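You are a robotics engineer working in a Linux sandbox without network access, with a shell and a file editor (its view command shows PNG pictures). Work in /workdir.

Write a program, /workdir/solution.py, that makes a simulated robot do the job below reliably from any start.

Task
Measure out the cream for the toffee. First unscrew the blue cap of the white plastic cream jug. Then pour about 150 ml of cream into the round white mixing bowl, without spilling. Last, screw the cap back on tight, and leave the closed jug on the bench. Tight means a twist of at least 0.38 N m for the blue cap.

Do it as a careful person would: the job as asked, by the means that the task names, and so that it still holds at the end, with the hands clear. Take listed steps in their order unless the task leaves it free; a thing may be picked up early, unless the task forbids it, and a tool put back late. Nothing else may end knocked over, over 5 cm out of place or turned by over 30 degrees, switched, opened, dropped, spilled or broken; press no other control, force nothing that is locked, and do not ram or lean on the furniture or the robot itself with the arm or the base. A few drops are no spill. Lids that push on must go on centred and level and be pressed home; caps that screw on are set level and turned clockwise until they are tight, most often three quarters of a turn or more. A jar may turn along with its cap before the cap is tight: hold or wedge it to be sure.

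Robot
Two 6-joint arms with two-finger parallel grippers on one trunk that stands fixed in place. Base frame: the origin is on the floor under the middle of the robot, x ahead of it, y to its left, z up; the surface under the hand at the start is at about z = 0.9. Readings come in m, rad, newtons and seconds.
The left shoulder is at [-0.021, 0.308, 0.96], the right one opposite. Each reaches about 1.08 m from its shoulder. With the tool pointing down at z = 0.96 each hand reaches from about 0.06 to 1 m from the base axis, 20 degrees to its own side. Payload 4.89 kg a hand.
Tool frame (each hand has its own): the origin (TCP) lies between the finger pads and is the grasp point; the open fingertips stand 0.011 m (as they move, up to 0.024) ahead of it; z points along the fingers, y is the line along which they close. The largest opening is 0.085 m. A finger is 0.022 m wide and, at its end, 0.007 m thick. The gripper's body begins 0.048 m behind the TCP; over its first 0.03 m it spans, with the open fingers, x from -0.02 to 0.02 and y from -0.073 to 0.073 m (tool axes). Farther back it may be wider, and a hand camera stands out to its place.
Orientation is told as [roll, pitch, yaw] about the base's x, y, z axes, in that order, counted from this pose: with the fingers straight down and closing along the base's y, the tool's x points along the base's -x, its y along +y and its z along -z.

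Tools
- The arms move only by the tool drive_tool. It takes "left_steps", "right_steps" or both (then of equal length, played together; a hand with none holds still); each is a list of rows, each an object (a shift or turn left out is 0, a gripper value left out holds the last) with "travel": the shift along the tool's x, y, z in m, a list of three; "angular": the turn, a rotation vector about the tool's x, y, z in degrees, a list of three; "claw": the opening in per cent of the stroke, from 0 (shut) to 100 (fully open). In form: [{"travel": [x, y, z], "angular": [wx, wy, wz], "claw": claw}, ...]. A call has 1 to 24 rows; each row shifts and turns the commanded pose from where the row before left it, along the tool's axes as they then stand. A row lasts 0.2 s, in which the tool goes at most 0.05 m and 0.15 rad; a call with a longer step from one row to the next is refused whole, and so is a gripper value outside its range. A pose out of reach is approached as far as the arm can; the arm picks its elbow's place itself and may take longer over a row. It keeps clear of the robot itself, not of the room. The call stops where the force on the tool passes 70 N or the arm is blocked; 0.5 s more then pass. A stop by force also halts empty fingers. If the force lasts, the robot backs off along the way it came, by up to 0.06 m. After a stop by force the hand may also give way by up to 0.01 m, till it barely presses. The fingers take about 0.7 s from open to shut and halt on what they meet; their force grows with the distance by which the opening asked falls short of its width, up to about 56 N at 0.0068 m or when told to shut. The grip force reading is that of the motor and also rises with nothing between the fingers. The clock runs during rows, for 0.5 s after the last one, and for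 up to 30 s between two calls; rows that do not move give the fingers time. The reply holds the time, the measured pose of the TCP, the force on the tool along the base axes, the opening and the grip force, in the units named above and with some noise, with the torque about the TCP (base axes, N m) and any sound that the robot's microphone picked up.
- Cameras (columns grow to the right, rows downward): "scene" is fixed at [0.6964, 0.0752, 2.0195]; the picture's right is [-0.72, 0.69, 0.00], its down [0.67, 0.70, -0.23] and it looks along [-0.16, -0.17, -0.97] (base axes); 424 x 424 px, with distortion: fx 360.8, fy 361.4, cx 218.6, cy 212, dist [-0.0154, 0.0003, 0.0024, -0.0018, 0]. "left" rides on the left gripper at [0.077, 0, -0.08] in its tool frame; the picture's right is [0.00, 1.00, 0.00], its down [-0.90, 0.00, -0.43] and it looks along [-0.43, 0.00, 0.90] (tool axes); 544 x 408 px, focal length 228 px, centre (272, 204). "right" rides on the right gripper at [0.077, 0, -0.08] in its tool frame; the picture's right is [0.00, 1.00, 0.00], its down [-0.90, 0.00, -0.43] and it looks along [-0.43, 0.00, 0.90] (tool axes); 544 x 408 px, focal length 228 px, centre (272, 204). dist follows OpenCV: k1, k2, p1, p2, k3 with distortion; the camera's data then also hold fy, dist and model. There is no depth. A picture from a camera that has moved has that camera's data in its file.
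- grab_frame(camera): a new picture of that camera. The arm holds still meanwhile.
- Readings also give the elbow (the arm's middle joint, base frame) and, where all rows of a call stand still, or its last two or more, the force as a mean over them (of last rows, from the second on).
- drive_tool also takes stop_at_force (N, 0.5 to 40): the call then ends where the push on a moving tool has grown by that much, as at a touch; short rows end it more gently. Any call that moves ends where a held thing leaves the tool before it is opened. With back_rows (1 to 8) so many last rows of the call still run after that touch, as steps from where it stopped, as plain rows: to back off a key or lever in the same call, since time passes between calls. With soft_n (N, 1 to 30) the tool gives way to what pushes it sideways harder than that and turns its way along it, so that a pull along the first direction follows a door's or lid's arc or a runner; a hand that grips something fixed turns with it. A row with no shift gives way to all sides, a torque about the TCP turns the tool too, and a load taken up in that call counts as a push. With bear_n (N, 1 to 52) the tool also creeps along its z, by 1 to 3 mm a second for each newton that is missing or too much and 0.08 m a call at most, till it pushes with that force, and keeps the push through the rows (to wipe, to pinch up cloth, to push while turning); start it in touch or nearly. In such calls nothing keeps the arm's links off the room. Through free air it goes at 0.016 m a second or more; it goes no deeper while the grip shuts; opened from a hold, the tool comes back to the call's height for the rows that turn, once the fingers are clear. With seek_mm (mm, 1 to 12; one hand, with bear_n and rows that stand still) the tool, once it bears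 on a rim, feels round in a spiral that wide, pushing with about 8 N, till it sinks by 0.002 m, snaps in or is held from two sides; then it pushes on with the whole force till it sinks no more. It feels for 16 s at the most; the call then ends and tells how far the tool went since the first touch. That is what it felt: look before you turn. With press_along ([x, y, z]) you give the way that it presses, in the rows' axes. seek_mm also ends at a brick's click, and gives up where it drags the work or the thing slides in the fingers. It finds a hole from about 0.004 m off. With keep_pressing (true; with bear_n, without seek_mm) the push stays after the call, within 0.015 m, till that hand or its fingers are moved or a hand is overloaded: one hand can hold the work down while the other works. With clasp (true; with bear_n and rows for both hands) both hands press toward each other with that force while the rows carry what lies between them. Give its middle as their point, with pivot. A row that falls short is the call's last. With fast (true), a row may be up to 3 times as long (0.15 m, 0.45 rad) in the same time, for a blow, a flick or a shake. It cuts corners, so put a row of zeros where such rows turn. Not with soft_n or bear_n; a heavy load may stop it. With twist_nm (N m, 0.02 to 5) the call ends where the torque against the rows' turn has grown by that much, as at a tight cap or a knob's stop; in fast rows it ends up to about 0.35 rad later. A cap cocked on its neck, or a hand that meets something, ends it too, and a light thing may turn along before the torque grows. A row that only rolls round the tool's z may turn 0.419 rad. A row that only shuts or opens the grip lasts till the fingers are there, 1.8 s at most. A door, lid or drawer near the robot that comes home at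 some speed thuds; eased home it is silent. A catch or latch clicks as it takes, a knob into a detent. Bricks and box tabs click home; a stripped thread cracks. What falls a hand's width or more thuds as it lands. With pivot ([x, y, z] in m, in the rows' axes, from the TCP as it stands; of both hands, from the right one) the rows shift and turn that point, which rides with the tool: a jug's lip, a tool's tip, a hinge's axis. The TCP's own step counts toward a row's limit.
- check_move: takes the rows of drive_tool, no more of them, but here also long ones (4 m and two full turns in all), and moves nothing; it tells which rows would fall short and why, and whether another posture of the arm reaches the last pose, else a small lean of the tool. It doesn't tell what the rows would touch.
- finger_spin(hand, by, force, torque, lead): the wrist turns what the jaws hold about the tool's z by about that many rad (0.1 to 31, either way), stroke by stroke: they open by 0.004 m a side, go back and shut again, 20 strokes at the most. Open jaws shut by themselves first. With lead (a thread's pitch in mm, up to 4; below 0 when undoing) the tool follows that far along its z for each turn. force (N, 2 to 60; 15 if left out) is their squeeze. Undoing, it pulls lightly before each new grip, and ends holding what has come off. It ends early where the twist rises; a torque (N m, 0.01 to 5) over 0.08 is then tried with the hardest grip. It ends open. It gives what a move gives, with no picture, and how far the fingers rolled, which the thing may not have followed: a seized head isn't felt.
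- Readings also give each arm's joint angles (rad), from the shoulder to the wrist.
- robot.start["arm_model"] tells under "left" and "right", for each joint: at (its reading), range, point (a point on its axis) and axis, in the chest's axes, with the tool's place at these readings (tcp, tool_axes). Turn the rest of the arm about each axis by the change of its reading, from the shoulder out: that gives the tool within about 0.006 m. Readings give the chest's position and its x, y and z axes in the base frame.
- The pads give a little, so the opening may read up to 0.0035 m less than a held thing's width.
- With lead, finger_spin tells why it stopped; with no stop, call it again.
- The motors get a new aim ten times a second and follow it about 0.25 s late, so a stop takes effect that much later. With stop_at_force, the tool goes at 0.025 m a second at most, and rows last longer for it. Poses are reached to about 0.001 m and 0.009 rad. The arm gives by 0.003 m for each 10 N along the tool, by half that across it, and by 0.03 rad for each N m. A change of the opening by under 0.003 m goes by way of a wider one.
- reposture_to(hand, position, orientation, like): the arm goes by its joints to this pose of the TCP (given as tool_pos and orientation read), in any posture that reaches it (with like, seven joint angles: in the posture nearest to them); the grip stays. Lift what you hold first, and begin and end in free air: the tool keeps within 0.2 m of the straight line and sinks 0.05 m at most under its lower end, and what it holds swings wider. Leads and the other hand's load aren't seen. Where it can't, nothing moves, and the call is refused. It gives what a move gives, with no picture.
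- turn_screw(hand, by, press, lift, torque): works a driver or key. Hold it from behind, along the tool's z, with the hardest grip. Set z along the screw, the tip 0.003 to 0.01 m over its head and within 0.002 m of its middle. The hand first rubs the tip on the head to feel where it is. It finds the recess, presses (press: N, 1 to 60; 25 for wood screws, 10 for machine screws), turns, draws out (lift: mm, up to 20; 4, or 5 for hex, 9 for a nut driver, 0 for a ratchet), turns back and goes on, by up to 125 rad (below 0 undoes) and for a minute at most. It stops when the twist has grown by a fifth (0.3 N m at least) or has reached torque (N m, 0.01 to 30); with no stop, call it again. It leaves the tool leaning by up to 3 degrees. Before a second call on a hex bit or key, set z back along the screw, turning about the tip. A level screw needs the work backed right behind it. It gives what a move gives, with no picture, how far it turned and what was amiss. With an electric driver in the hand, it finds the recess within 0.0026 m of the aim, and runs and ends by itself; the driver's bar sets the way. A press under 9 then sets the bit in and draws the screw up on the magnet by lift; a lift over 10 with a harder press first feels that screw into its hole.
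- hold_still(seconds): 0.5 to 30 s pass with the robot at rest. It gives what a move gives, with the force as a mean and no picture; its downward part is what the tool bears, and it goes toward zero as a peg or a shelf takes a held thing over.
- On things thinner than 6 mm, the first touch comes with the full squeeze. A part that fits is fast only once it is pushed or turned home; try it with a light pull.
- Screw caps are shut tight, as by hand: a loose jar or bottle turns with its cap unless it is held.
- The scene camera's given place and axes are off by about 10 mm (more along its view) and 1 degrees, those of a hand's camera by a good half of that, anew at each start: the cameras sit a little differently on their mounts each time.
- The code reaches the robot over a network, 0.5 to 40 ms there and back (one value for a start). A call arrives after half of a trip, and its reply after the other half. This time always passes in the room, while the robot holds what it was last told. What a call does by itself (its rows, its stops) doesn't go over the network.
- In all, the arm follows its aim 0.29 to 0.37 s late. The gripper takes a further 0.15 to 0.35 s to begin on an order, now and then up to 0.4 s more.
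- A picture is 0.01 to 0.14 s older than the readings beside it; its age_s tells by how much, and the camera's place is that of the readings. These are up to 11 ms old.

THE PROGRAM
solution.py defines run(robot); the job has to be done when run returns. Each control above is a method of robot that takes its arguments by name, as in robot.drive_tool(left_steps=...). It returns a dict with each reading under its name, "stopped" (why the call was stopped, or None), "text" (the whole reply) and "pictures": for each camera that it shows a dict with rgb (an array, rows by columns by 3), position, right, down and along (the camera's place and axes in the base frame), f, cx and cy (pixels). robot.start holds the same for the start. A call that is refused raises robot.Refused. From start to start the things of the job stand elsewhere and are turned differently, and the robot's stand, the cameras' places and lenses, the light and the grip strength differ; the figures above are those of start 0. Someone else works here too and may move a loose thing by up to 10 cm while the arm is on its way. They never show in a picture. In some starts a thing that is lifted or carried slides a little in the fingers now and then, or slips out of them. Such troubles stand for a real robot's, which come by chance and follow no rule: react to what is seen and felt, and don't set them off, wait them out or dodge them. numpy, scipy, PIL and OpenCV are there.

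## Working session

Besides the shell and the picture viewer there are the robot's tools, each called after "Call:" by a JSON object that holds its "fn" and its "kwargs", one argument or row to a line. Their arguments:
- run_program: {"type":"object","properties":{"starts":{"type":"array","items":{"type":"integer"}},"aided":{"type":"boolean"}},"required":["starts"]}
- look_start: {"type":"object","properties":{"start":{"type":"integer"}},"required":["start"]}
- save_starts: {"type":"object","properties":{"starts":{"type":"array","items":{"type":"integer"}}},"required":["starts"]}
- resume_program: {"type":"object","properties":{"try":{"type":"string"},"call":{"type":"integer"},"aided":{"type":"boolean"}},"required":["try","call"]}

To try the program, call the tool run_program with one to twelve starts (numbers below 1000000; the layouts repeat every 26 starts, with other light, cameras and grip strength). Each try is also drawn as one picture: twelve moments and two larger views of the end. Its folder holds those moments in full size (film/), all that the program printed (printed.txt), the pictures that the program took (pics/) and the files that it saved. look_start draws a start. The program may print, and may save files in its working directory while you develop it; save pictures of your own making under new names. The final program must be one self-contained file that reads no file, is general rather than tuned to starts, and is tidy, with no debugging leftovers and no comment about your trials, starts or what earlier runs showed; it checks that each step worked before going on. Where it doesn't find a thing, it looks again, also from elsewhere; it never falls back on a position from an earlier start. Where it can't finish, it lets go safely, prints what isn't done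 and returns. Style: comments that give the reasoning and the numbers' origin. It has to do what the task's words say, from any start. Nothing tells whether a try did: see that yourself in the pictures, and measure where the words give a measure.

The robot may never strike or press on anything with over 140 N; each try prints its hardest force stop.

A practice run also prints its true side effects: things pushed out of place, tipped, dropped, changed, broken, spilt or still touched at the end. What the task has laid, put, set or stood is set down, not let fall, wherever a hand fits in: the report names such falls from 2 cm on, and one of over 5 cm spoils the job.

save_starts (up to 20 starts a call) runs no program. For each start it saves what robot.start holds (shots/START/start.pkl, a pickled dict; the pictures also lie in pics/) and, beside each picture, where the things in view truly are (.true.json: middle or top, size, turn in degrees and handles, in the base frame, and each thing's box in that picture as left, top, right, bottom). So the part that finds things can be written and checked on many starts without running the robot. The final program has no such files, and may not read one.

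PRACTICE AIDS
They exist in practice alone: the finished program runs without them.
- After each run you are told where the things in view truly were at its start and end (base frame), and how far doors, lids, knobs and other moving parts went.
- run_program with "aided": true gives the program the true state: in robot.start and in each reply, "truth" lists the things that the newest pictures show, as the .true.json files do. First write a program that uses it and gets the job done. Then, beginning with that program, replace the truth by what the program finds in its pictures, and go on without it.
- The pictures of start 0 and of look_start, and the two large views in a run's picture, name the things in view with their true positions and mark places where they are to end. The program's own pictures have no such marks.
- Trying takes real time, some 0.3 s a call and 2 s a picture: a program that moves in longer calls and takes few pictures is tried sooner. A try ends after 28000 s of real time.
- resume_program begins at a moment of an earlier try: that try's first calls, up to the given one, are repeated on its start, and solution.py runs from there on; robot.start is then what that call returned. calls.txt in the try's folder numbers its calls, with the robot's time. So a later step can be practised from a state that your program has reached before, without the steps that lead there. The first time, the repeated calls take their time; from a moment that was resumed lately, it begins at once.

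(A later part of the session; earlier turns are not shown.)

View /workdir/dev/sc0.png

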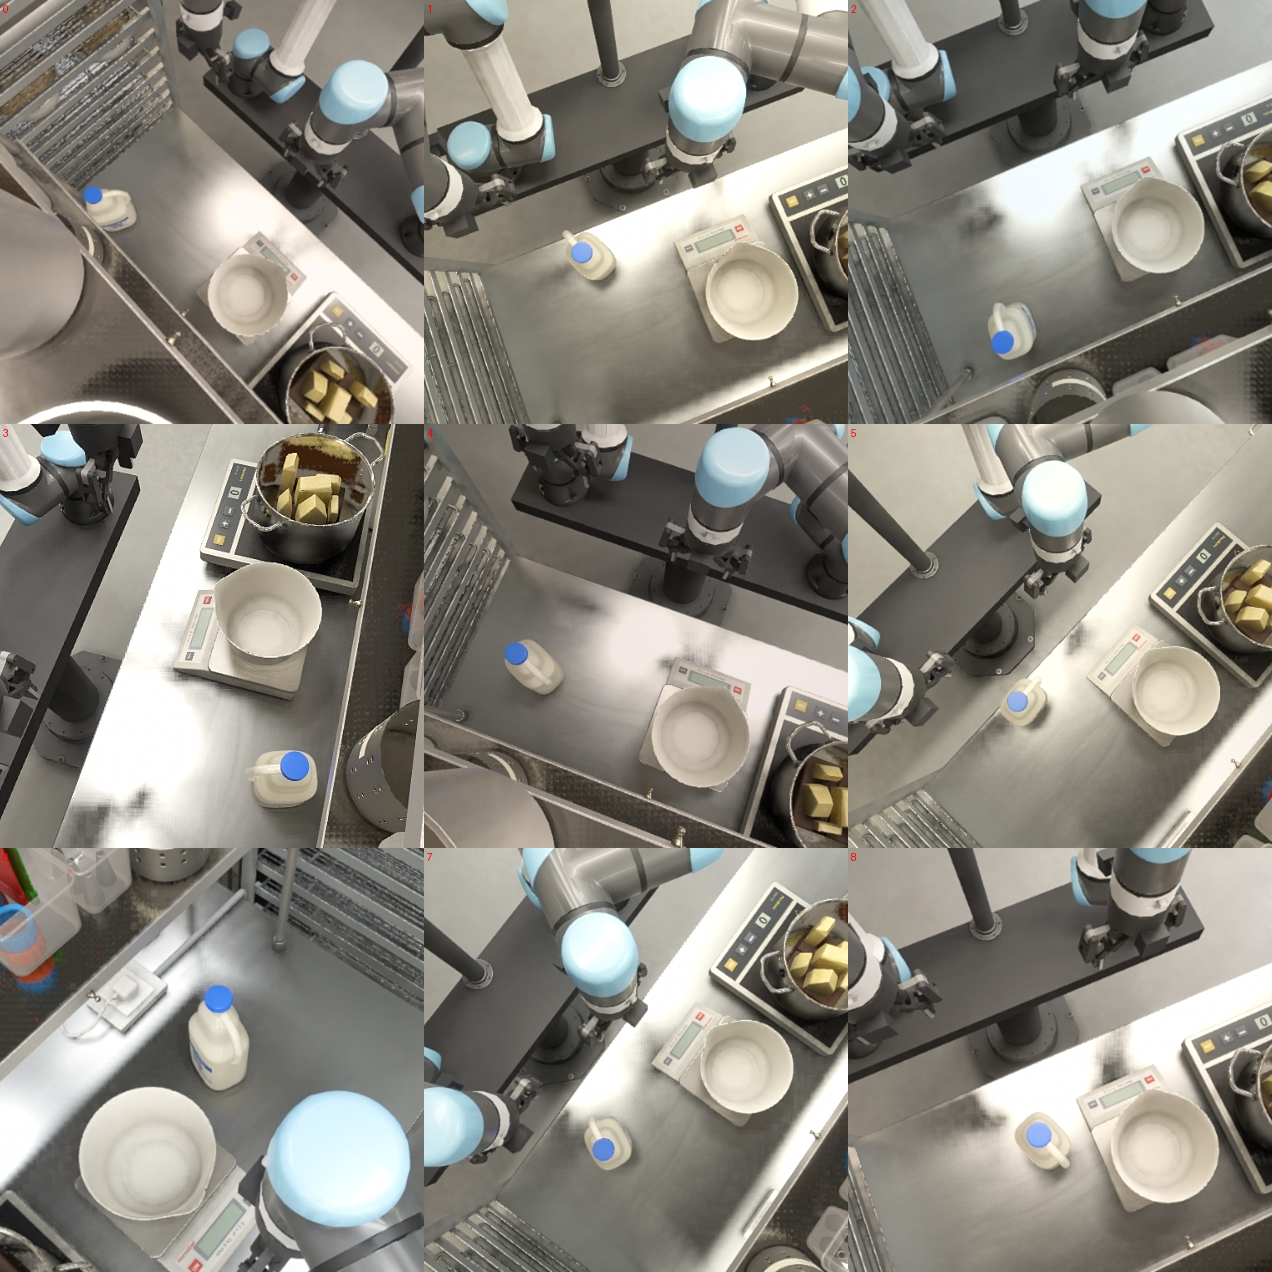

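View /workdir/dev/sc1.png

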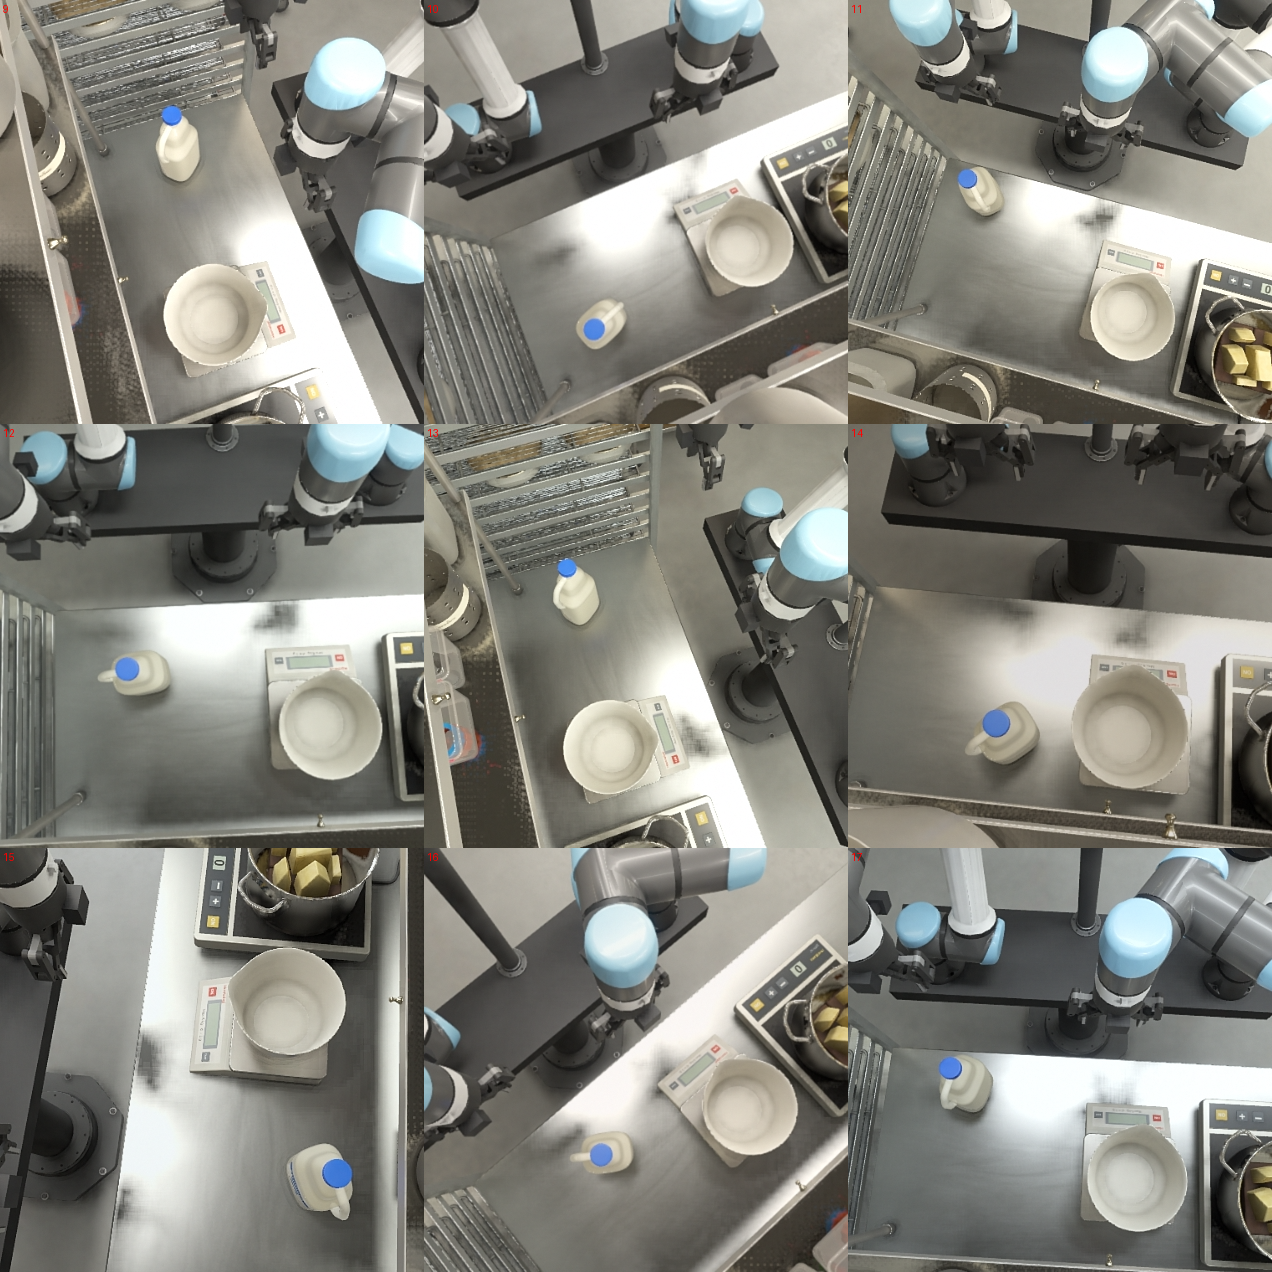

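View /workdir/dev/sc2.png

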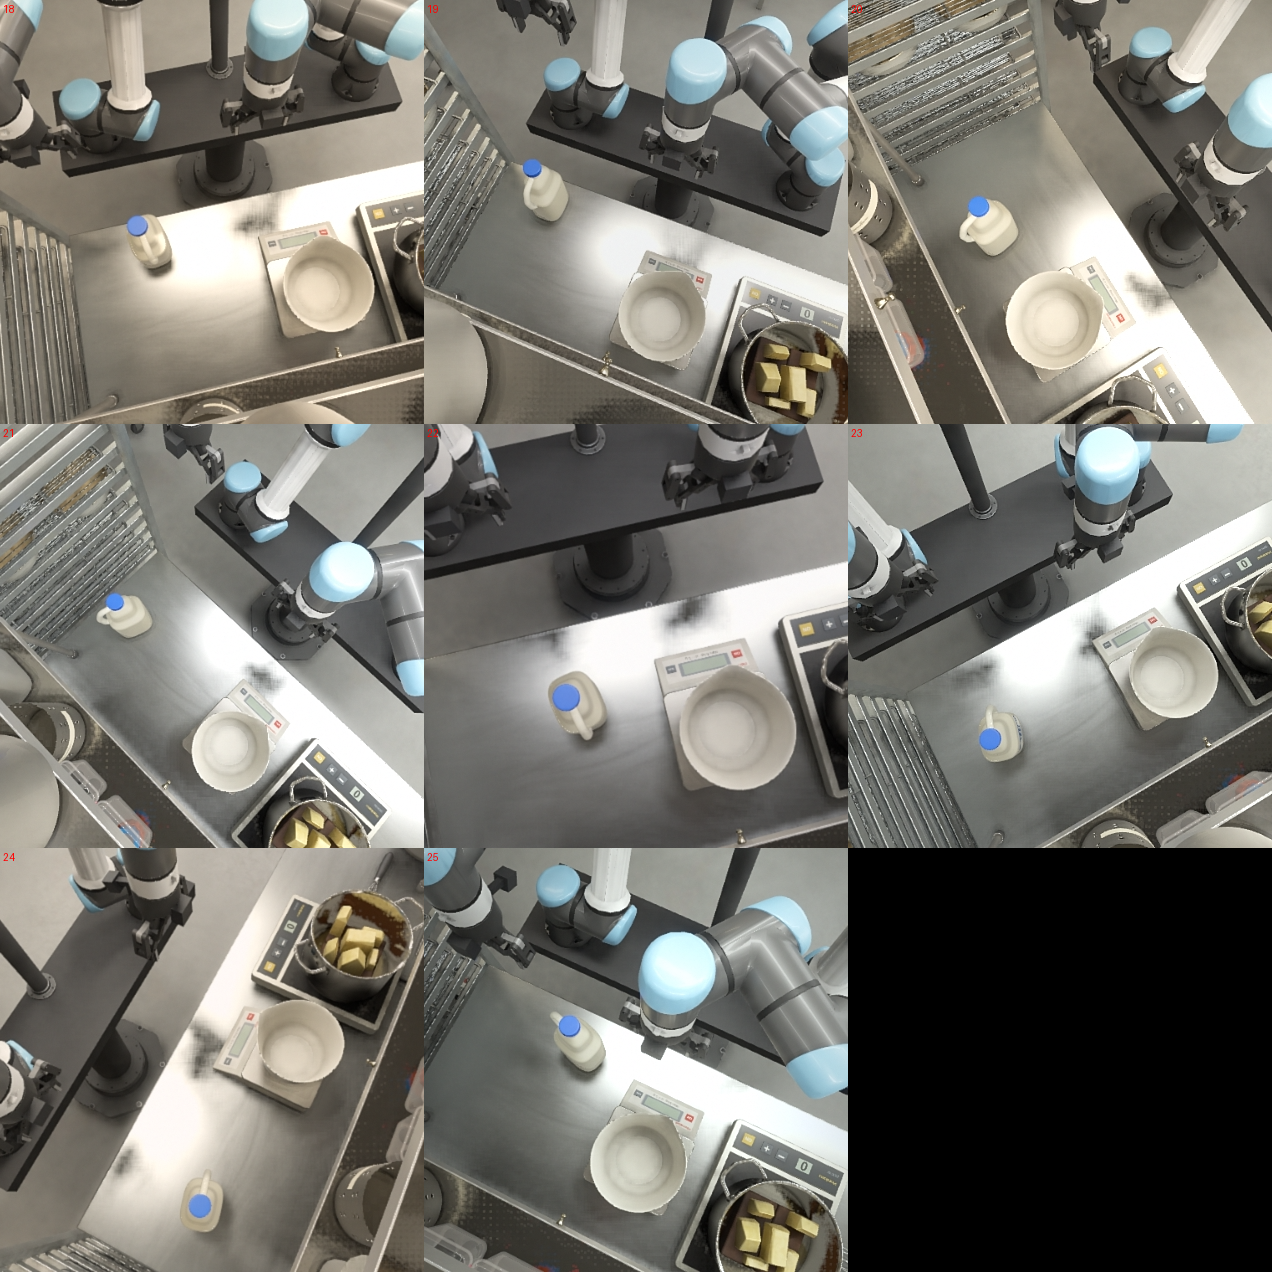

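```bash
cd /workdir; cat > dev/lib0.py <<'E'
import numpy as np, cv2, pickle
from scipy.spatial.transform import Rotation as Rot
R0=np.diag([-1.,1,-1])
def unit(v): v=np.asarray(v,float); return v/np.linalg.norm(v)
def rv(v): return Rot.from_rotvec(v).as_matrix()
def lg(R): return Rot.from_matrix(R).as_rotvec()
def frame(z,x):
    z=unit(z); x=np.asarray(x,float); x=unit(x-z*(x@z)); return np.column_stack([x,np.cross(z,x),z])
def rpy(R): return Rot.from_matrix(R@R0.T).as_euler('xyz').tolist()
class Bot:
    def __init__(s,robot):
        s.r=robot; s.last=robot.start
    def pose(s,h):
        return np.array(s.last[h+'_tool_pos']),Rot.from_euler('xyz',s.last[h+'_orientation']).as_matrix()@R0
    def call(s,name,**k):
        o=getattr(s.r,name)(**k)
        if 'left_tool_pos' in o: s.last=o
        return o
    def show(s,h,tag=''):
        o=s.last
        print(tag,'t',o['t'],o[h+'_tool_pos'],o[h+'_orientation'],'F',o[h+'_contact_force'],'T',o[h+'_wrist_torque'],'w',o[h+'_grip_width'],o[h+'_gripper_force'],'q',o[h+'_joint angles'],o.get('stopped'))
    def rows(s,p0,Ra,p1,R1,v=0.04,w=0.13,claw=None):
        d=lg(Ra.T@R1); n=max(1,int(np.ceil(max(np.linalg.norm(p1-p0)/v,np.linalg.norm(d)/w))))
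        out=[]
        for i in range(n):
            Ri=Ra@rv(d*i/n)
            row={'travel':(Ri.T@(p1-p0)/n).tolist(),'angular':np.degrees(d/n).tolist()}
            if claw is not None: row['claw']=claw
            out.append(row)
        return out
    def move(s,h,p=None,R=None,v=0.04,w=0.13,claw=None,**k):
        p0,Ra=s.pose(h)
        p=p0 if p is None else np.asarray(p,float); R=Ra if R is None else R
        rows=s.rows(p0,Ra,p,R,v,w,claw)
        for i in range(0,len(rows),24):
            o=s.call('drive_tool',**{h+'_steps':rows[i:i+24]},**k)
            if o['stopped']: print('STOP',o['stopped']); break
        return o
    def grip(s,h,c):
        return s.call('drive_tool',**{h+'_steps':[{'claw':c}]})
    def pic(s,c):
        return s.call('grab_frame',camera=c)
def truth(o,name):
    for t in o.get('truth',[]):
        if t['name']==name: return t
E
cat > dev/e1.py <<'E'
def run(robot):
    b=Bot(robot)
    print(robot.start['truth'])
    cap=np.array(truth(robot.start,'blue cap')['centre'])
    yaw=np.radians(truth(robot.start,'cream jug')['yaw'])
    o=b.move('left',[0.3,0.25,1.4]); print(o['text']); print(o.keys(), o['pictures'].keys())
    tgt=np.array([cap[0],cap[1],1.06])
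    for az,el,d in [(0,70,0.27),(0,40,0.25),(0,15,0.25),(30,15,.25),(73,15,.23),(73,40,.23),(0,50,.27),(-17,15,0.25),(-60,15,0.25),(-107,30,0.25)]:
        a=np.radians(az); e=np.radians(el)
        al=np.array([np.cos(a)*np.cos(e),np.sin(a)*np.cos(e),-np.sin(e)])
        e2=e+np.radians(25.5)
        z=np.array([np.cos(a)*np.cos(e2),np.sin(a)*np.cos(e2),-np.sin(e2)])
        R=frame(z,[-np.cos(a)*np.sin(e2),-np.sin(a)*np.sin(e2),-np.cos(e2)])
        p=tgt-al*d-R@np.array([0.077,0,-0.08])
        b.move('right',p,R); b.show('right',f'{az},{el}')
        o=b.pic('right')
    print(o['text']); print(o.keys())
    for T in (0.5,0.5,0.5,2,2,2,5,5,5,30,30):
        o=b.call('hold_still',seconds=T); b.show('right',str(T))
    print(o['text'])
E
cat dev/lib0.py dev/e1.py > solution.py
```

```text
(no output)
```

Call:
{"fn": "run_program", "kwargs": {
  "starts": [23],
  "aided": true
}}

```text
start 23: the program ran to its end; ended at 108 s after 32 calls; force stops 0; side effects: none; picture: runs/004_start23/film.png
truly, at the start (base frame, m): cream jug middle [0.566, -0.24, 1.024], turned 163.0 degrees; white mixing bowl middle [0.642, 0.172, 1.042], turned 180.0 degrees; blue cap middle [0.576, -0.243, 1.144], turned 163.0 degrees; pin magnet middle [0.762, 0.102, 1.316], turned 0.0 degrees; bench scale tare key middle [0.5, 0.101, 0.939], slid to -0.0 (shut 0.0, open 0.002); bench scale power key middle [0.5, 0.241, 0.939], slid to -0.0 (shut 0.0, open 0.002); round cake tin middle [0.435, -0.612, 1.183], turned -140.0 degrees
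truly, at the end (base frame, m): cream jug middle [0.566, -0.24, 1.024], turned 163.0 degrees; white mixing bowl middle [0.642, 0.172, 1.042], turned 180.0 degrees; blue cap middle [0.576, -0.243, 1.144], turned 163.0 degrees; perforated utensil pot middle [0.841, -0.12, 1.399], turned -163.0 degrees; pin magnet middle [0.762, 0.102, 1.316], turned 0.0 degrees; bench scale tare key middle [0.5, 0.101, 0.939], slid to -0.0 (shut 0.0, open 0.002); nozzle tub middle [0.885, -0.012, 1.383], turned -180.0 degrees; bench scale middle [0.603, 0.172, 0.939], turned -90.0 degrees; mixer plug middle [0.95, -0.07, 0.932], turned -180.0 degrees; cutter tub middle [0.922, 0.095, 1.384], turned 180.0 degrees
truly, parts that move: bench scale tare key slides from 0 (shut) to 2 (open) mm: -0 at the start, -0 to -0 on the way, -0 at the end; bench scale power key slides from 0 (shut) to 2 (open) mm: -0 at the start, -0 to -0 on the way, -0 at the end
 [-0.3, -0.3, 0.1] T [0.02, -0.01, 0.0] w 0.0853 0.1 q [0.426, 0.576, 0.0, 0.773, 0.918, 2.014, 2.395] None
0.5 t 23.2 [0.6065, -0.1394, 1.1623] [0.004, -0.607, -1.871] F [-0.3, 1.1, -0.1] T [-0.02, -0.03, -0.01] w 0.0853 0.1 q [0.426, 0.576, 0.0, 0.773, 0.918, 2.014, 2.395] None
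2 t 25.7 [0.6065, -0.1394, 1.1623] [0.004, -0.607, -1.871] F [0.3, -0.2, 0.5] T [-0.01, -0.01, 0.02] w 0.0853 0.1 q [0.426, 0.576, 0.0, 0.773, 0.918, 2.014, 2.395] None
2 t 28.2 [0.6065, -0.1394, 1.1623] [0.004, -0.607, -1.871] F [0.3, 0.6, -0.7] T [0.01, -0.02, 0.0] w 0.0853 0.1 q [0.426, 0.576, 0.0, 0.773, 0.918, 2.014, 2.395] None
2 t 30.7 [0.6065, -0.1394, 1.1623] [0.004, -0.607, -1.871] F [-0.2, -1.2, -0.5] T [0.04, -0.03, 0.01] w 0.0853 0.1 q [0.426, 0.576, 0.0, 0.773, 0.918, 2.014, 2.395] None
5 t 36.2 [0.6065, -0.1394, 1.1623] [0.004, -0.607, -1.871] F [0.6, -0.2, 0.3] T [-0.03, -0.01, -0.03] w 0.0853 0.2 q [0.426, 0.576, 0.0, 0.773, 0.918, 2.014, 2.395] None
5 t 41.7 [0.6065, -0.1394, 1.1623] [0.004, -0.607, -1.871] F [0.2, 0.2, 0.7] T [-0.02, -0.04, 0.0] w 0.0853 0.0 q [0.426, 0.576, 0.0, 0.773, 0.918, 2.014, 2.395] None
5 t 47.3 [0.6065, -0.1394, 1.1623] [0.004, -0.607, -1.871] F [-0.5, 0.6, -0.3] T [0.0, 0.0, 0.0] w 0.0853 0.1 q [0.426, 0.576, 0.0, 0.773, 0.918, 2.014, 2.395] None
30 t 77.8 [0.6065, -0.1394, 1.1623] [0.004, -0.607, -1.871] F [0.0, -0.6, 0.2] T [-0.01, 0.01, 0.01] w 0.0853 0.1 q [0.426, 0.576, 0.0, 0.773, 0.918, 2.014, 2.395] None
30 t 108.3 [0.6065, -0.1394, 1.1623] [0.004, -0.607, -1.871] F [0.0, 0.0, 0.5] T [0.03, 0.0, -0.01] w 0.0853 0.1 q [0.426, 0.576, 0.0, 0.773, 0.918, 2.014, 2.395] None
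t: 108.3
left_tool_pos: [0.2998, 0.2498, 1.4009]
left_orientation: [0.0, 0.0, 0.0]
left_contact_force: [-0.4, 0.4, 0.0]
left_mean force: [0.01, -0.03, 0.0]
left_wrist_torque: [0.02, -0.03, -0.01]
left_grip_width: 0.0853
left_gripper_force: 0.1
left_joint angles: [0.145, -0.281, 0.0, 1.077, 0.794, 1.571, 0.145]
left_elbow: [-0.0572, 0.4326, 1.3693]
right_tool_pos: [0.6065, -0.1394, 1.1623]
right_orientation: [0.004, -0.607, -1.871]
right_contact_force: [0.0, 0.0, 0.5]
right_mean force: [0.0, -0.02, -0.02]
right_wrist_torque: [0.03, 0.0, -0.01]
right_grip_width: 0.0853
right_gripper_force: 0.1
right_joint angles: [0.426, 0.576, 0.0, 0.773, 0.918, 2.014, 2.395]
right_elbow: [0.2689, -0.3185, 1.3162]
chest position: [-0.0001, 0.0, 0.9601]
chest axes: [[1.0, 0.0, 0.0], [0.0, 1.0, 0.0], [0.0, 0.0, 1.0]]
hardest press of base, trunk or arm so far: 38 N
stops so far: 3
```

```bash
cd /workdir; ls runs/004_start23 runs/004_start23/pics; sed -n 2,50p runs/004_start23/printed.txt | grep -v '^left_\|^right_\|^chest' | cut -c1-400; cat > dev/mont.py <<'E'
import sys,glob
from PIL import Image,ImageDraw
out=sys.argv[1]; nc=int(sys.argv[2]); fs=sys.argv[3:]
ims=[Image.open(f).convert('RGB') for f in fs]
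w=max(i.width for i in ims);h=max(i.height for i in ims)
W=Image.new('RGB',(w*nc,h*((len(ims)+nc-1)//nc)))
for i,im in enumerate(ims):
    ImageDraw.Draw(im).text((3,3),fs[i].split('/')[-1],fill='red'); W.paste(im,(w*(i%nc),h*(i//nc)))
W.save(out)
E
python3 dev/mont.py dev/m.png 3 $(ls runs/004_start23/pics/*right.png | tail -9)
```

```text
runs/004_start23:
calls.txt
film
film.png
pics
printed.txt
solution.py

runs/004_start23/pics:
000_left.json
000_left.png
000_right.json
000_right.png
000_scene.json
000_scene.png
003_right.json
003_right.png
006_right.json
006_right.png
008_right.json
008_right.png
010_right.json
010_right.png
012_right.json
012_right.png
015_right.json
015_right.png
017_right.json
017_right.png
019_right.json
019_right.png
022_right.json
022_right.png
024_right.json
024_right.png
t: 1.6
left joints allow a turn about the tool's z of: [3.142, -2.793]
dict_keys(['stopped', 'text', 't', 'left_tool_pos', 'left_orientation', 'left_contact_force', 'left_wrist_torque', 'left_grip_width', 'left_gripper_force', 'left_joint angles', 'left_elbow', 'right_tool_pos', 'right_orientation', 'right_contact_force', 'right_wrist_torque', 'right_grip_width', 'right_gripper_force', 'right_joint angles', 'right_elbow', "left joints allow a turn about the tool's z 
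0,70 t 3.6 [0.5492, -0.2439, 1.2269] [-0.001, 0.097, 0.002] F [0.4, -0.3, 0.0] T [0.01, -0.03, 0.02] w 0.0853 0.1 q [0.082, 0.108, 0.0, 1.216, 1.227, 1.566, 0.08] None
0,40 t 5.3 [0.4891, -0.2424, 1.1794] [0.005, -0.426, -0.002] F [0.3, -0.3, 0.2] T [-0.02, 0.03, 0.0] w 0.0853 0.1 q [0.124, -0.323, 0.0, 1.904, 2.005, 1.618, 0.115] None
0,15 t 6.7 [0.4473, -0.2427, 1.1317] [0.002, -0.867, -0.004] F [-0.2, 0.1, 0.1] T [0.01, 0.0, 0.01] w 0.0853 0.0 q [0.197, -0.503, 0.0, 2.384, 2.738, 1.721, 0.131] None
30,15 t 8.4 [0.464, -0.308, 1.1307] [-0.005, -0.859, 0.529] F [-0.6, 0.0, -0.4] T [0.0, 0.03, 0.05] w 0.0853 0.0 q [-0.492, -0.681, 0.0, 2.389, 2.258, 0.873, -0.813] None
STOP stopped in row 3 (right hand): the arm was blocked (hand on something outside); the commanded pose is now the measured one
73,15 t 10.2 [0.4742, -0.3005, 1.1307] [-0.023, -0.855, 0.663] F [0.7, -0.1, -0.3] T [0.01, 0.0, -0.01] w 0.0853 0.0 q [-0.483, -0.614, 0.0, 2.347, 2.201, 0.826, -0.949] stopped in row 3 (right hand): the arm was blocked (hand on something outside); the commanded pose is now the measured one
STOP stopped in row 4 (right hand): the arm was blocked (forearm on something outside); the commanded pose is now the measured one
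73,40 t 12.2 [0.4815, -0.3034, 1.1392] [-0.052, -0.747, 0.85] F [-0.5, -0.2, 0.2] T [-0.03, 0.01, -0.02] w 0.0853 0.1 q [-0.452, -0.525, 0.0, 2.201, 1.983, 0.876, -1.169] stopped in row 4 (right hand): the arm was blocked (forearm on something outside); the commanded pose is now the measured one
STOP stopped in row 3 (right hand): the arm was blocked (forearm on something outside); the commanded pose is now the measured one
0,50 t 14.1 [0.4712, -0.2956, 1.1512] [0.006, -0.67, 0.674] F [0.3, 0.4, -0.8] T [0.0, 0.01, -0.01] w 0.0853 0.0 q [-0.37, -0.546, 0.0, 2.166, 1.993, 1.0, -0.935] stopped in row 3 (right hand): the arm was blocked (forearm on something outside); the commanded pose is now the measured one
-17,15 t 16.4 [0.4526, -0.2046, 1.1317] [0.005, -0.864, -0.304] F [-0.4, -0.4, -0.7] T [0.02, -0.01, -0.02] w 0.0853 0.1 q [0.494, -0.298, 0.0, 2.236, 2.627, 2.142, 0.586] None
-60,15 t 18.2 [0.5098, -0.13, 1.1308] [-0.004, -0.864, -1.037] F [-0.5, -0.7, -0.2] T [-0.01, 0.01, 0.02] w 0.0853 0.0 q [0.663, 0.176, 0.0, 1.587, 1.606, 2.424, 1.773] None
-107,30 t 20.2 [0.6061, -0.1394, 1.1627] [0.004, -0.606, -1.874] F [-0.1, -0.5, 0.2] T [0.01, -0.01, -0.01] w 0.0853 0.1 q [0.424, 0.576, 0.0, 0.773, 0.92, 2.012, 2.395] None
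taken
dict_keys(['stopped', 'text', 'taken', 'truth', 'pictures'])
0.5 t 21.2 [0.6065, -0.1394, 1.1623] [0.004, -0.607, -1.871] F [0.4, -0.4, 0.6] T [-0.02, -0.02, 0.05] w 0.0853 0.1 q [0.426, 0.576, 0.0, 0.773, 0.918, 2.014, 2.395] None
0.5 t 22.2 [0.6065, -0.1394, 1.1623] [0.004, -0.607, -1.871] F [-0.3, -0.3, 0.1] T [0.02, -0.01, 0.0] w 0.0853 0.1 q [0.426, 0.576, 0.0, 0.773, 0.918, 2.014, 2.395] None
0.5 t 23.2 [0.6065, -0.1394, 1.1623] [0.004, -0.607, -1.871] F [-0.3, 1.1, -0.1] T [-0.02, -0.03, -0.01] w 0.0853 0.1 q [0.426, 0.576, 0.0, 0.773, 0.918, 2.014, 2.395] None
2 t 25.7 [0.6065, -0.1394, 1.1623] [0.004, -0.607, -1.871] F [0.3, -0.2, 0.5] T [-0.01, -0.01, 0.02] w 0.0853 0.1 q [0.426, 0.576, 0.0, 0.773, 0.918, 2.014, 2.395] None
2 t 28.2 [0.6065, -0.1394, 1.1623] [0.004, -0.607, -1.871] F [0.3, 0.6, -0.7] T [0.01, -0.02, 0.0] w 0.0853 0.1 q [0.426, 0.576, 0.0, 0.773, 0.918, 2.014, 2.395] None
2 t 30.7 [0.6065, -0.1394, 1.1623] [0.004, -0.607, -1.871] F [-0.2, -1.2, -0.5] T [0.04, -0.03, 0.01] w 0.0853 0.1 q [0.426, 0.576, 0.0, 0.773, 0.918, 2.014, 2.395] None
5 t 36.2 [0.6065, -0.1394, 1.1623] [0.004, -0.607, -1.871] F [0.6, -0.2, 0.3] T [-0.03, -0.01, -0.03] w 0.0853 0.2 q [0.426, 0.576, 0.0, 0.773, 0.918, 2.014, 2.395] None
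5 t 41.7 [0.6065, -0.1394, 1.1623] [0.004, -0.607, -1.871] F [0.2, 0.2, 0.7] T [-0.02, -0.04, 0.0] w 0.0853 0.0 q [0.426, 0.576, 0.0, 0.773, 0.918, 2.014, 2.395] None
5 t 47.3 [0.6065, -0.1394, 1.1623] [0.004, -0.607, -1.871] F [-0.5, 0.6, -0.3] T [0.0, 0.0, 0.0] w 0.0853 0.1 q [0.426, 0.576, 0.0, 0.773, 0.918, 2.014, 2.395] None
30 t 77.8 [0.6065, -0.1394, 1.1623] [0.004, -0.607, -1.871] F [0.0, -0.6, 0.2] T [-0.01, 0.01, 0.01] w 0.0853 0.1 q [0.426, 0.576, 0.0, 0.773, 0.918, 2.014, 2.395] None
30 t 108.3 [0.6065, -0.1394, 1.1623] [0.004, -0.607, -1.871] F [0.0, 0.0, 0.5] T [0.03, 0.0, -0.01] w 0.0853 0.1 q [0.426, 0.576, 0.0, 0.773, 0.918, 2.014, 2.395] None
t: 108.3
```

View /workdir/dev/m.png

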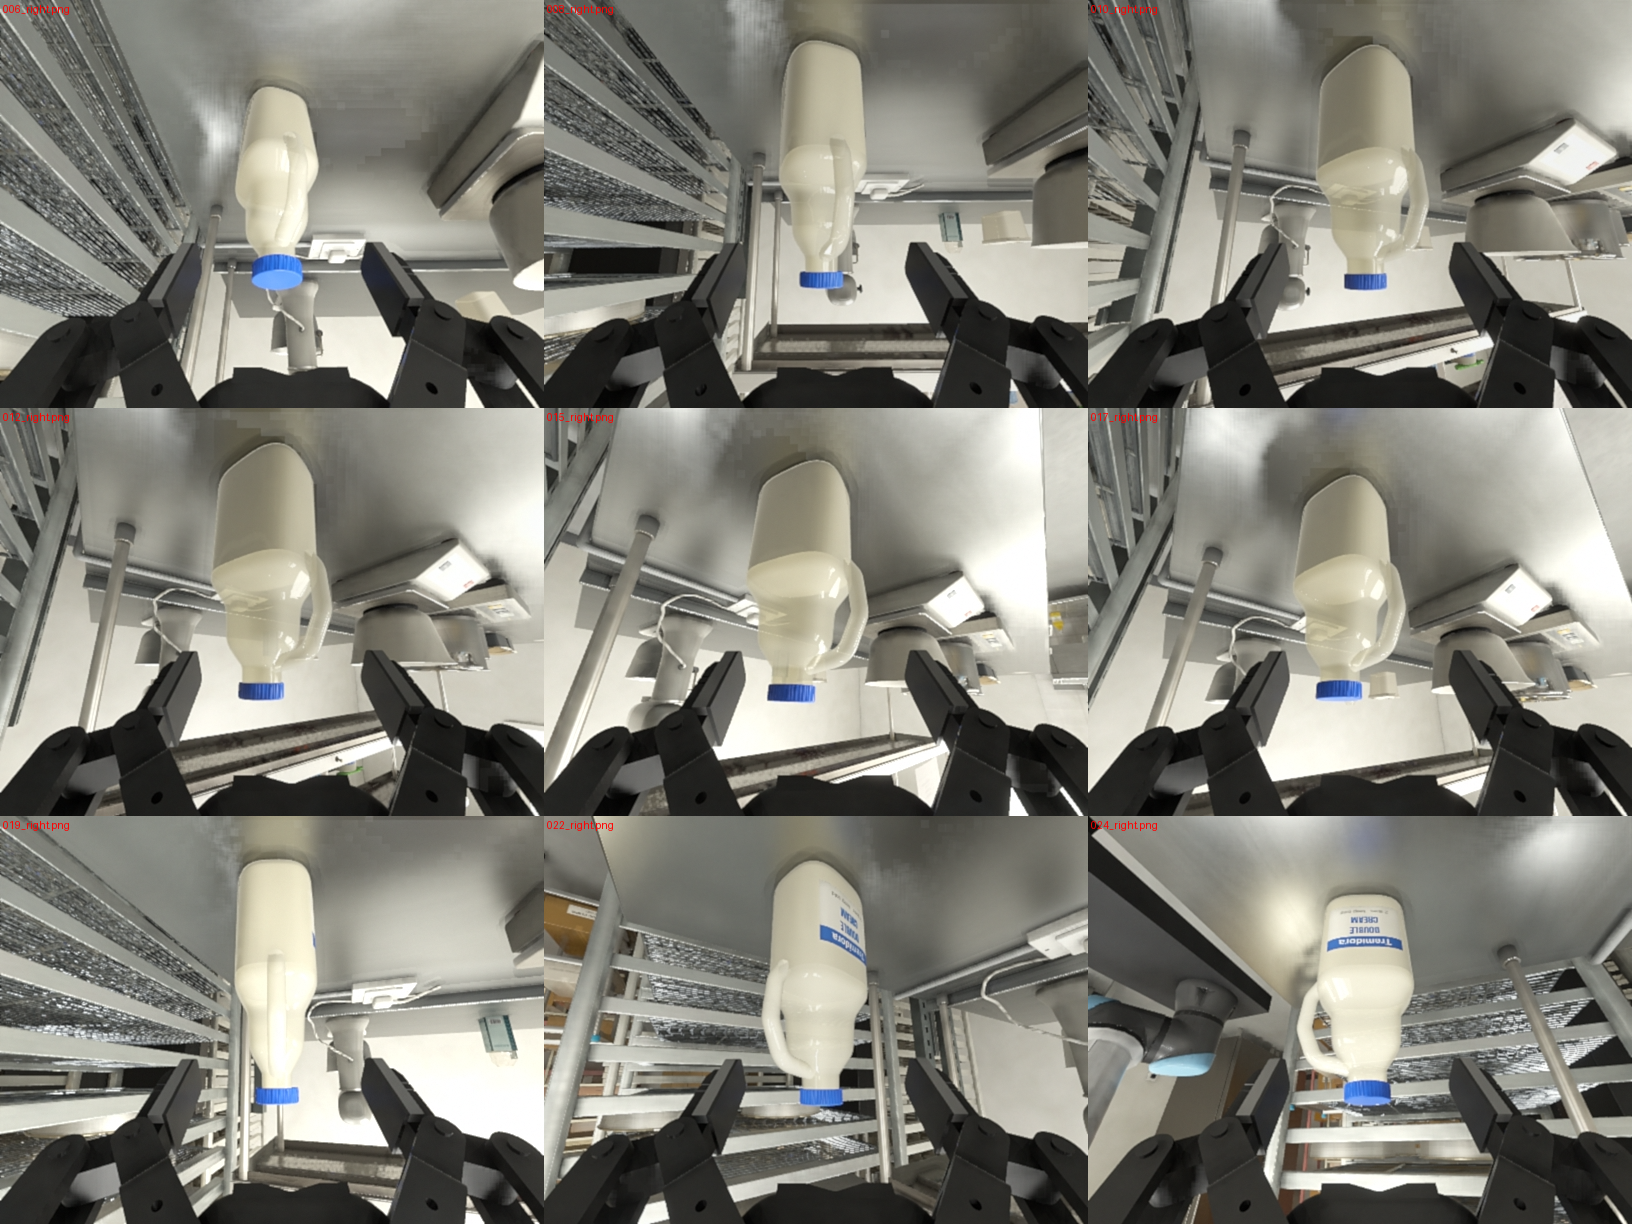

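View /workdir/runs/004_start23/film.png

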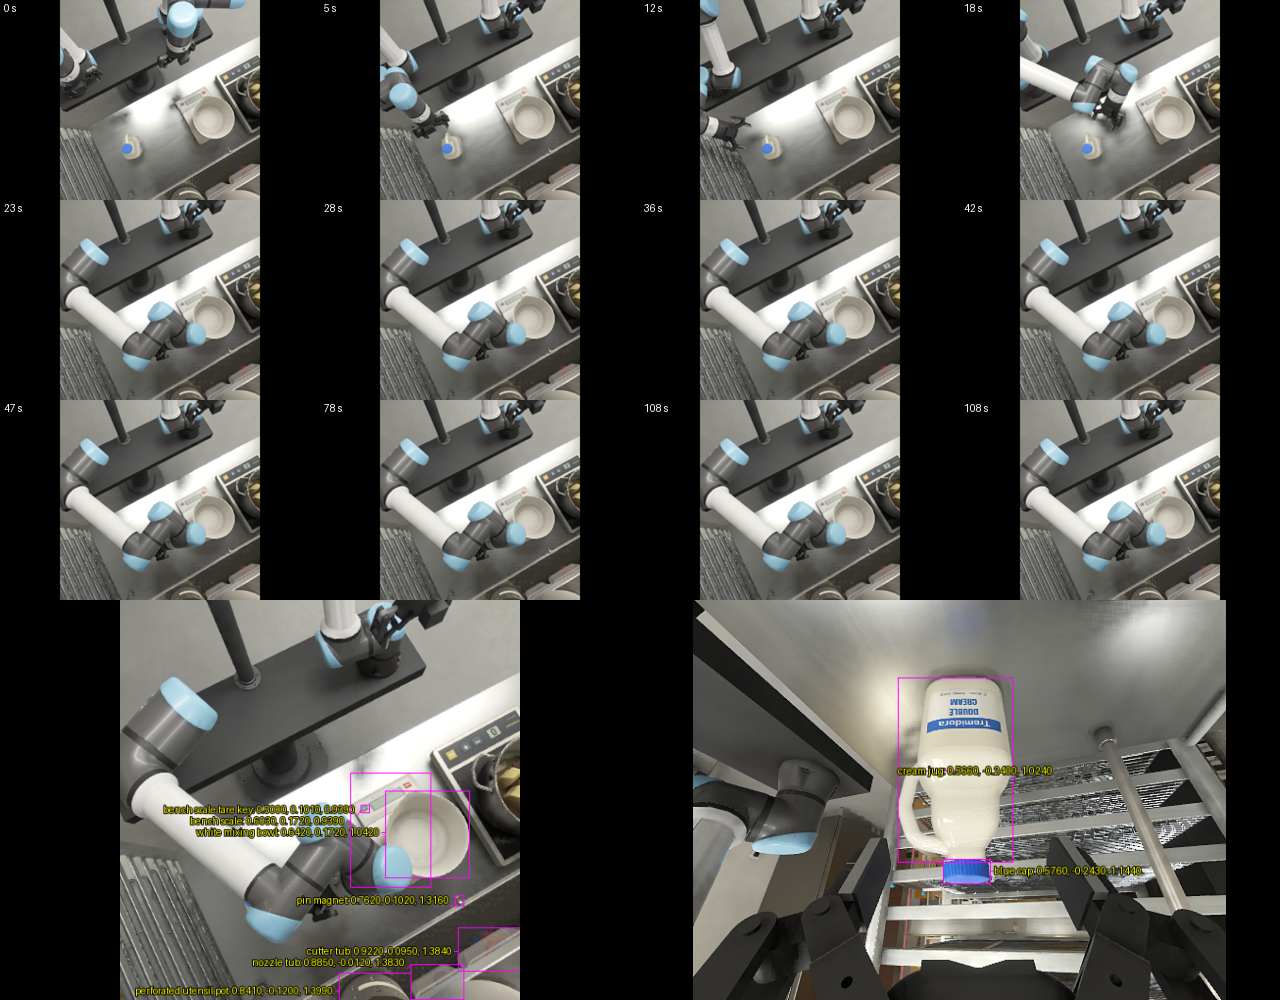

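```bash
cd /workdir; cat > dev/cam.py <<'E'
import json,numpy as np,cv2
def load(f):
    c=json.load(open(f.replace('.png','.json')))
    c={k:(np.array(v) if isinstance(v,list) else v) for k,v in c.items()}
    c['rgb']=cv2.imread(f)[:,:,::-1].copy(); return c
def proj(c,P):
    d=np.asarray(P)-c['position']; z=d@c['along']; x=d@c['right']/z; y=d@c['down']/z
    if 'dist' in c:
        k1,k2,p1,p2,k3=c['dist']; r=x*x+y*y; g=1+k1*r+k2*r*r+k3*r**3
        x,y=x*g+2*p1*x*y+p2*(r+2*x*x), y*g+p1*(r+2*y*y)+2*p2*x*y
    return np.stack([c['f']*x+c['cx'],c.get('fy',c['f'])*y+c['cy']],-1)
def rect(c,o,u,v,ur,vr,res,grid=0.01,lab=2):
    U,V=np.meshgrid(np.arange(ur[0],ur[1],res),np.arange(vr[1],vr[0],-res))
    P=np.asarray(o)+U[...,None]*np.asarray(u)+V[...,None]*np.asarray(v)
    q=(proj(c,P)-0.5).astype(np.float32)
    im=cv2.remap(c['rgb'][:,:,::-1].copy(),q[...,0],q[...,1],cv2.INTER_CUBIC)
    ov=im.copy()
    for k in range(int(np.ceil(ur[0]/grid)),int(ur[1]/grid)+1):
        x=int(round((k*grid-ur[0])/res)); cv2.line(ov,(x,0),(x,im.shape[0]),(0,0,255),1)
        if k%lab==0: cv2.putText(im,f'{k*grid*100:.0f}',(x-6,10),0,0.35,(0,255,255),1)
    for k in range(int(np.ceil(vr[0]/grid)),int(vr[1]/grid)+1):
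        y=int(round((vr[1]-k*grid)/res)); cv2.line(ov,(0,y),(im.shape[1],y),(0,0,255),1)
        if k%lab==0: cv2.putText(im,f'{k*grid*100:.0f}',(0,y+4),0,0.35,(0,255,255),1)
    return cv2.addWeighted(im,0.8,ov,0.2,0)
E
python3 - <<'E'
import sys; sys.path.insert(0,'dev')
from cam import *
a=np.radians(163); ex=np.array([np.cos(a),np.sin(a),0]); ey=np.array([-np.sin(a),np.cos(a),0])
o=[0.576,-0.243,0.9]
A=rect(load('runs/004_start23/pics/019_right.png'),o,ey,[0,0,1],(-0.08,0.08),(-0.02,0.27),0.0003)
B=rect(load('runs/004_start23/pics/024_right.png'),o,ex,[0,0,1],(-0.08,0.1),(-0.02,0.27),0.0003)
C=rect(load('runs/004_start23/pics/012_right.png'),o,ex,[0,0,1],(-0.08,0.1),(-0.02,0.27),0.0003)
cv2.imwrite('dev/m.png',np.hstack([A,B,C]))
E
head -1 runs/004_start23/printed.txt | cut -c1-300; cat runs/004_start23/calls.txt | head -5; ls runs/004_start23/film
```

```text
[{'name': 'cream jug', 'centre': [0.566, -0.24, 1.024], 'size': [0.132, 0.088, 0.248], 'yaw': 163.0, 'tilt': 0, 'foot_top_z': [0.9, 1.148]}, {'name': 'white mixing bowl', 'centre': [0.642, 0.172, 1.042], 'size': [0.198, 0.193, 0.129], 'yaw': 180.0, 'tilt': 0, 'foot_top_z': [0.978, 1.107]}, {'name': 
1 1.6 s drive_tool
2 3.6 s drive_tool
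3 3.6 s grab_frame
4 5.3 s drive_tool
5 5.3 s grab_frame
00_0s.png
01_5s.png
02_12s.png
03_18s.png
04_23s.png
05_28s.png
06_36s.png
07_42s.png
08_47s.png
09_78s.png
10_108s.png
11_108s.png
```

View /workdir/dev/m.png

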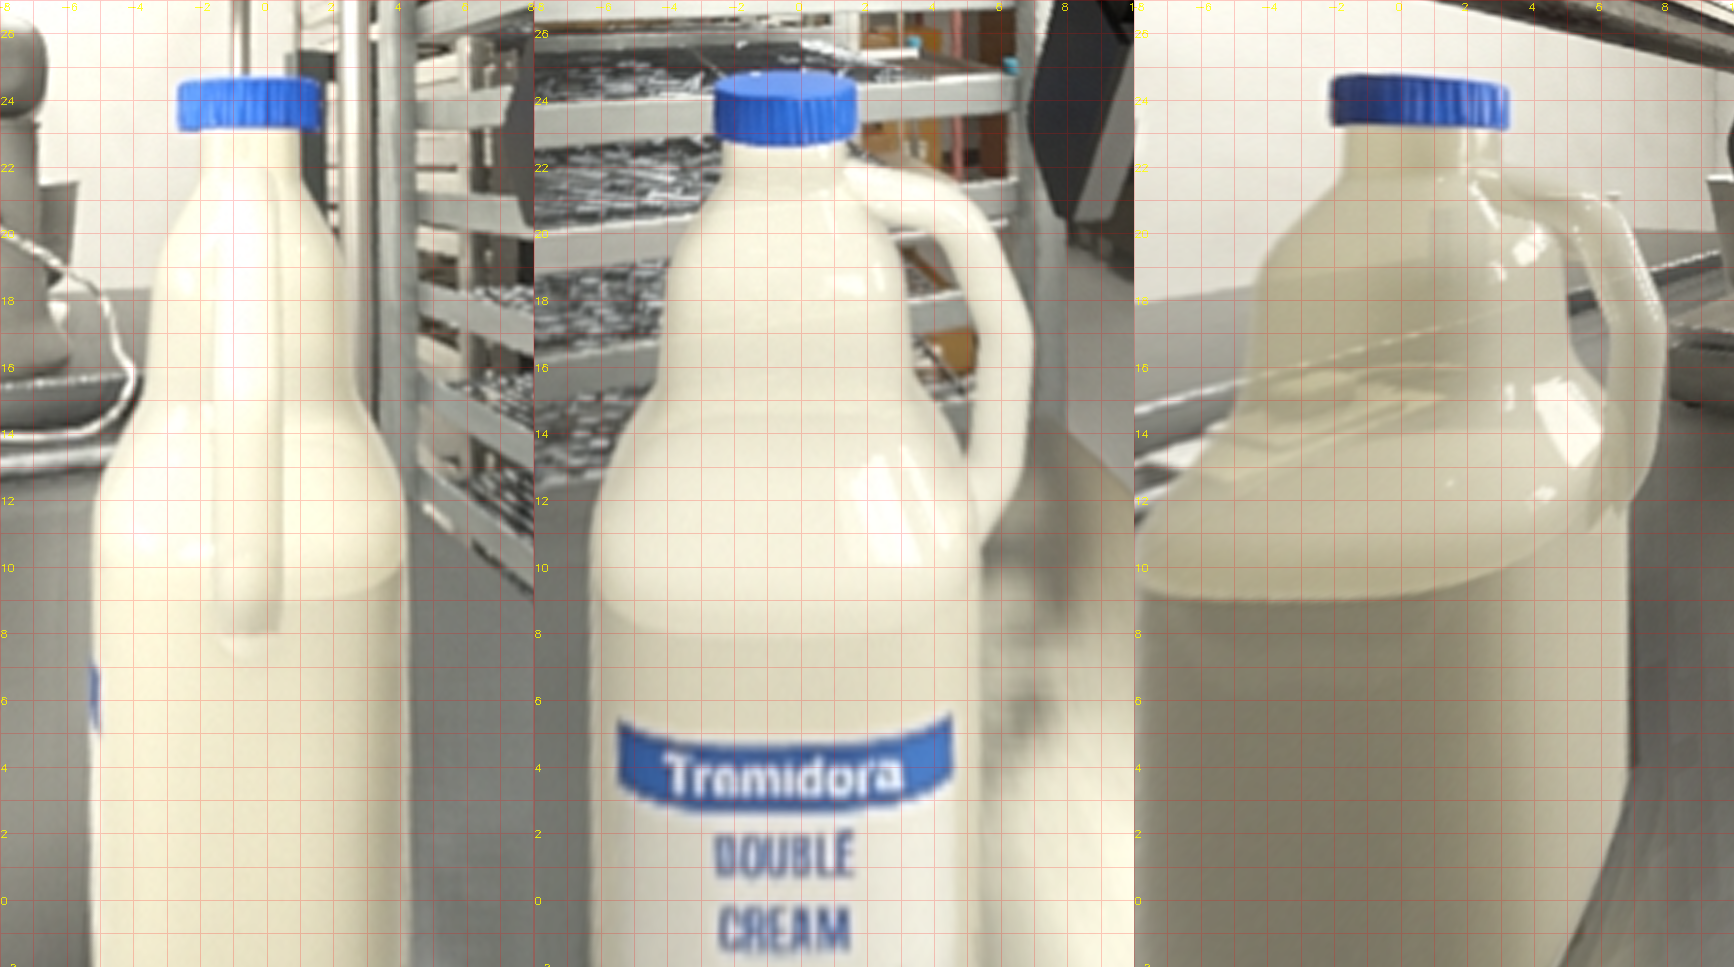

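```bash
cd /workdir; python3 - <<'E'
import sys; sys.path.insert(0,'dev')
from cam import *
# frame centred on bowl
def R(s,c,z,b): return rect(load(f'shots/{s}/pics/000_{c}.png'),[b[0],b[1],z],[0,-1,0],[1,0,0],(-0.5,0.9),(-0.7,0.4),0.0017,grid=0.05)
A=R(9,'scene',0.9,(0.592,0.122)); B=R(9,'right',0.9,(0.592,0.122)); C=R(21,'scene',1.31,(0.692,0.122)); 
D=rect(load('shots/9/pics/000_right.png'),[0.592,0.122-0.64,0.9],[1,0,0],[0,0,1],(-0.9,0.5),(-0.5,0.6),0.0017,grid=0.05)
cv2.imwrite('dev/m.png',np.vstack([np.hstack([A,B]),np.hstack([C,D[:A.shape[0],:A.shape[1]]])]))
E
```

```text
(no output)
```

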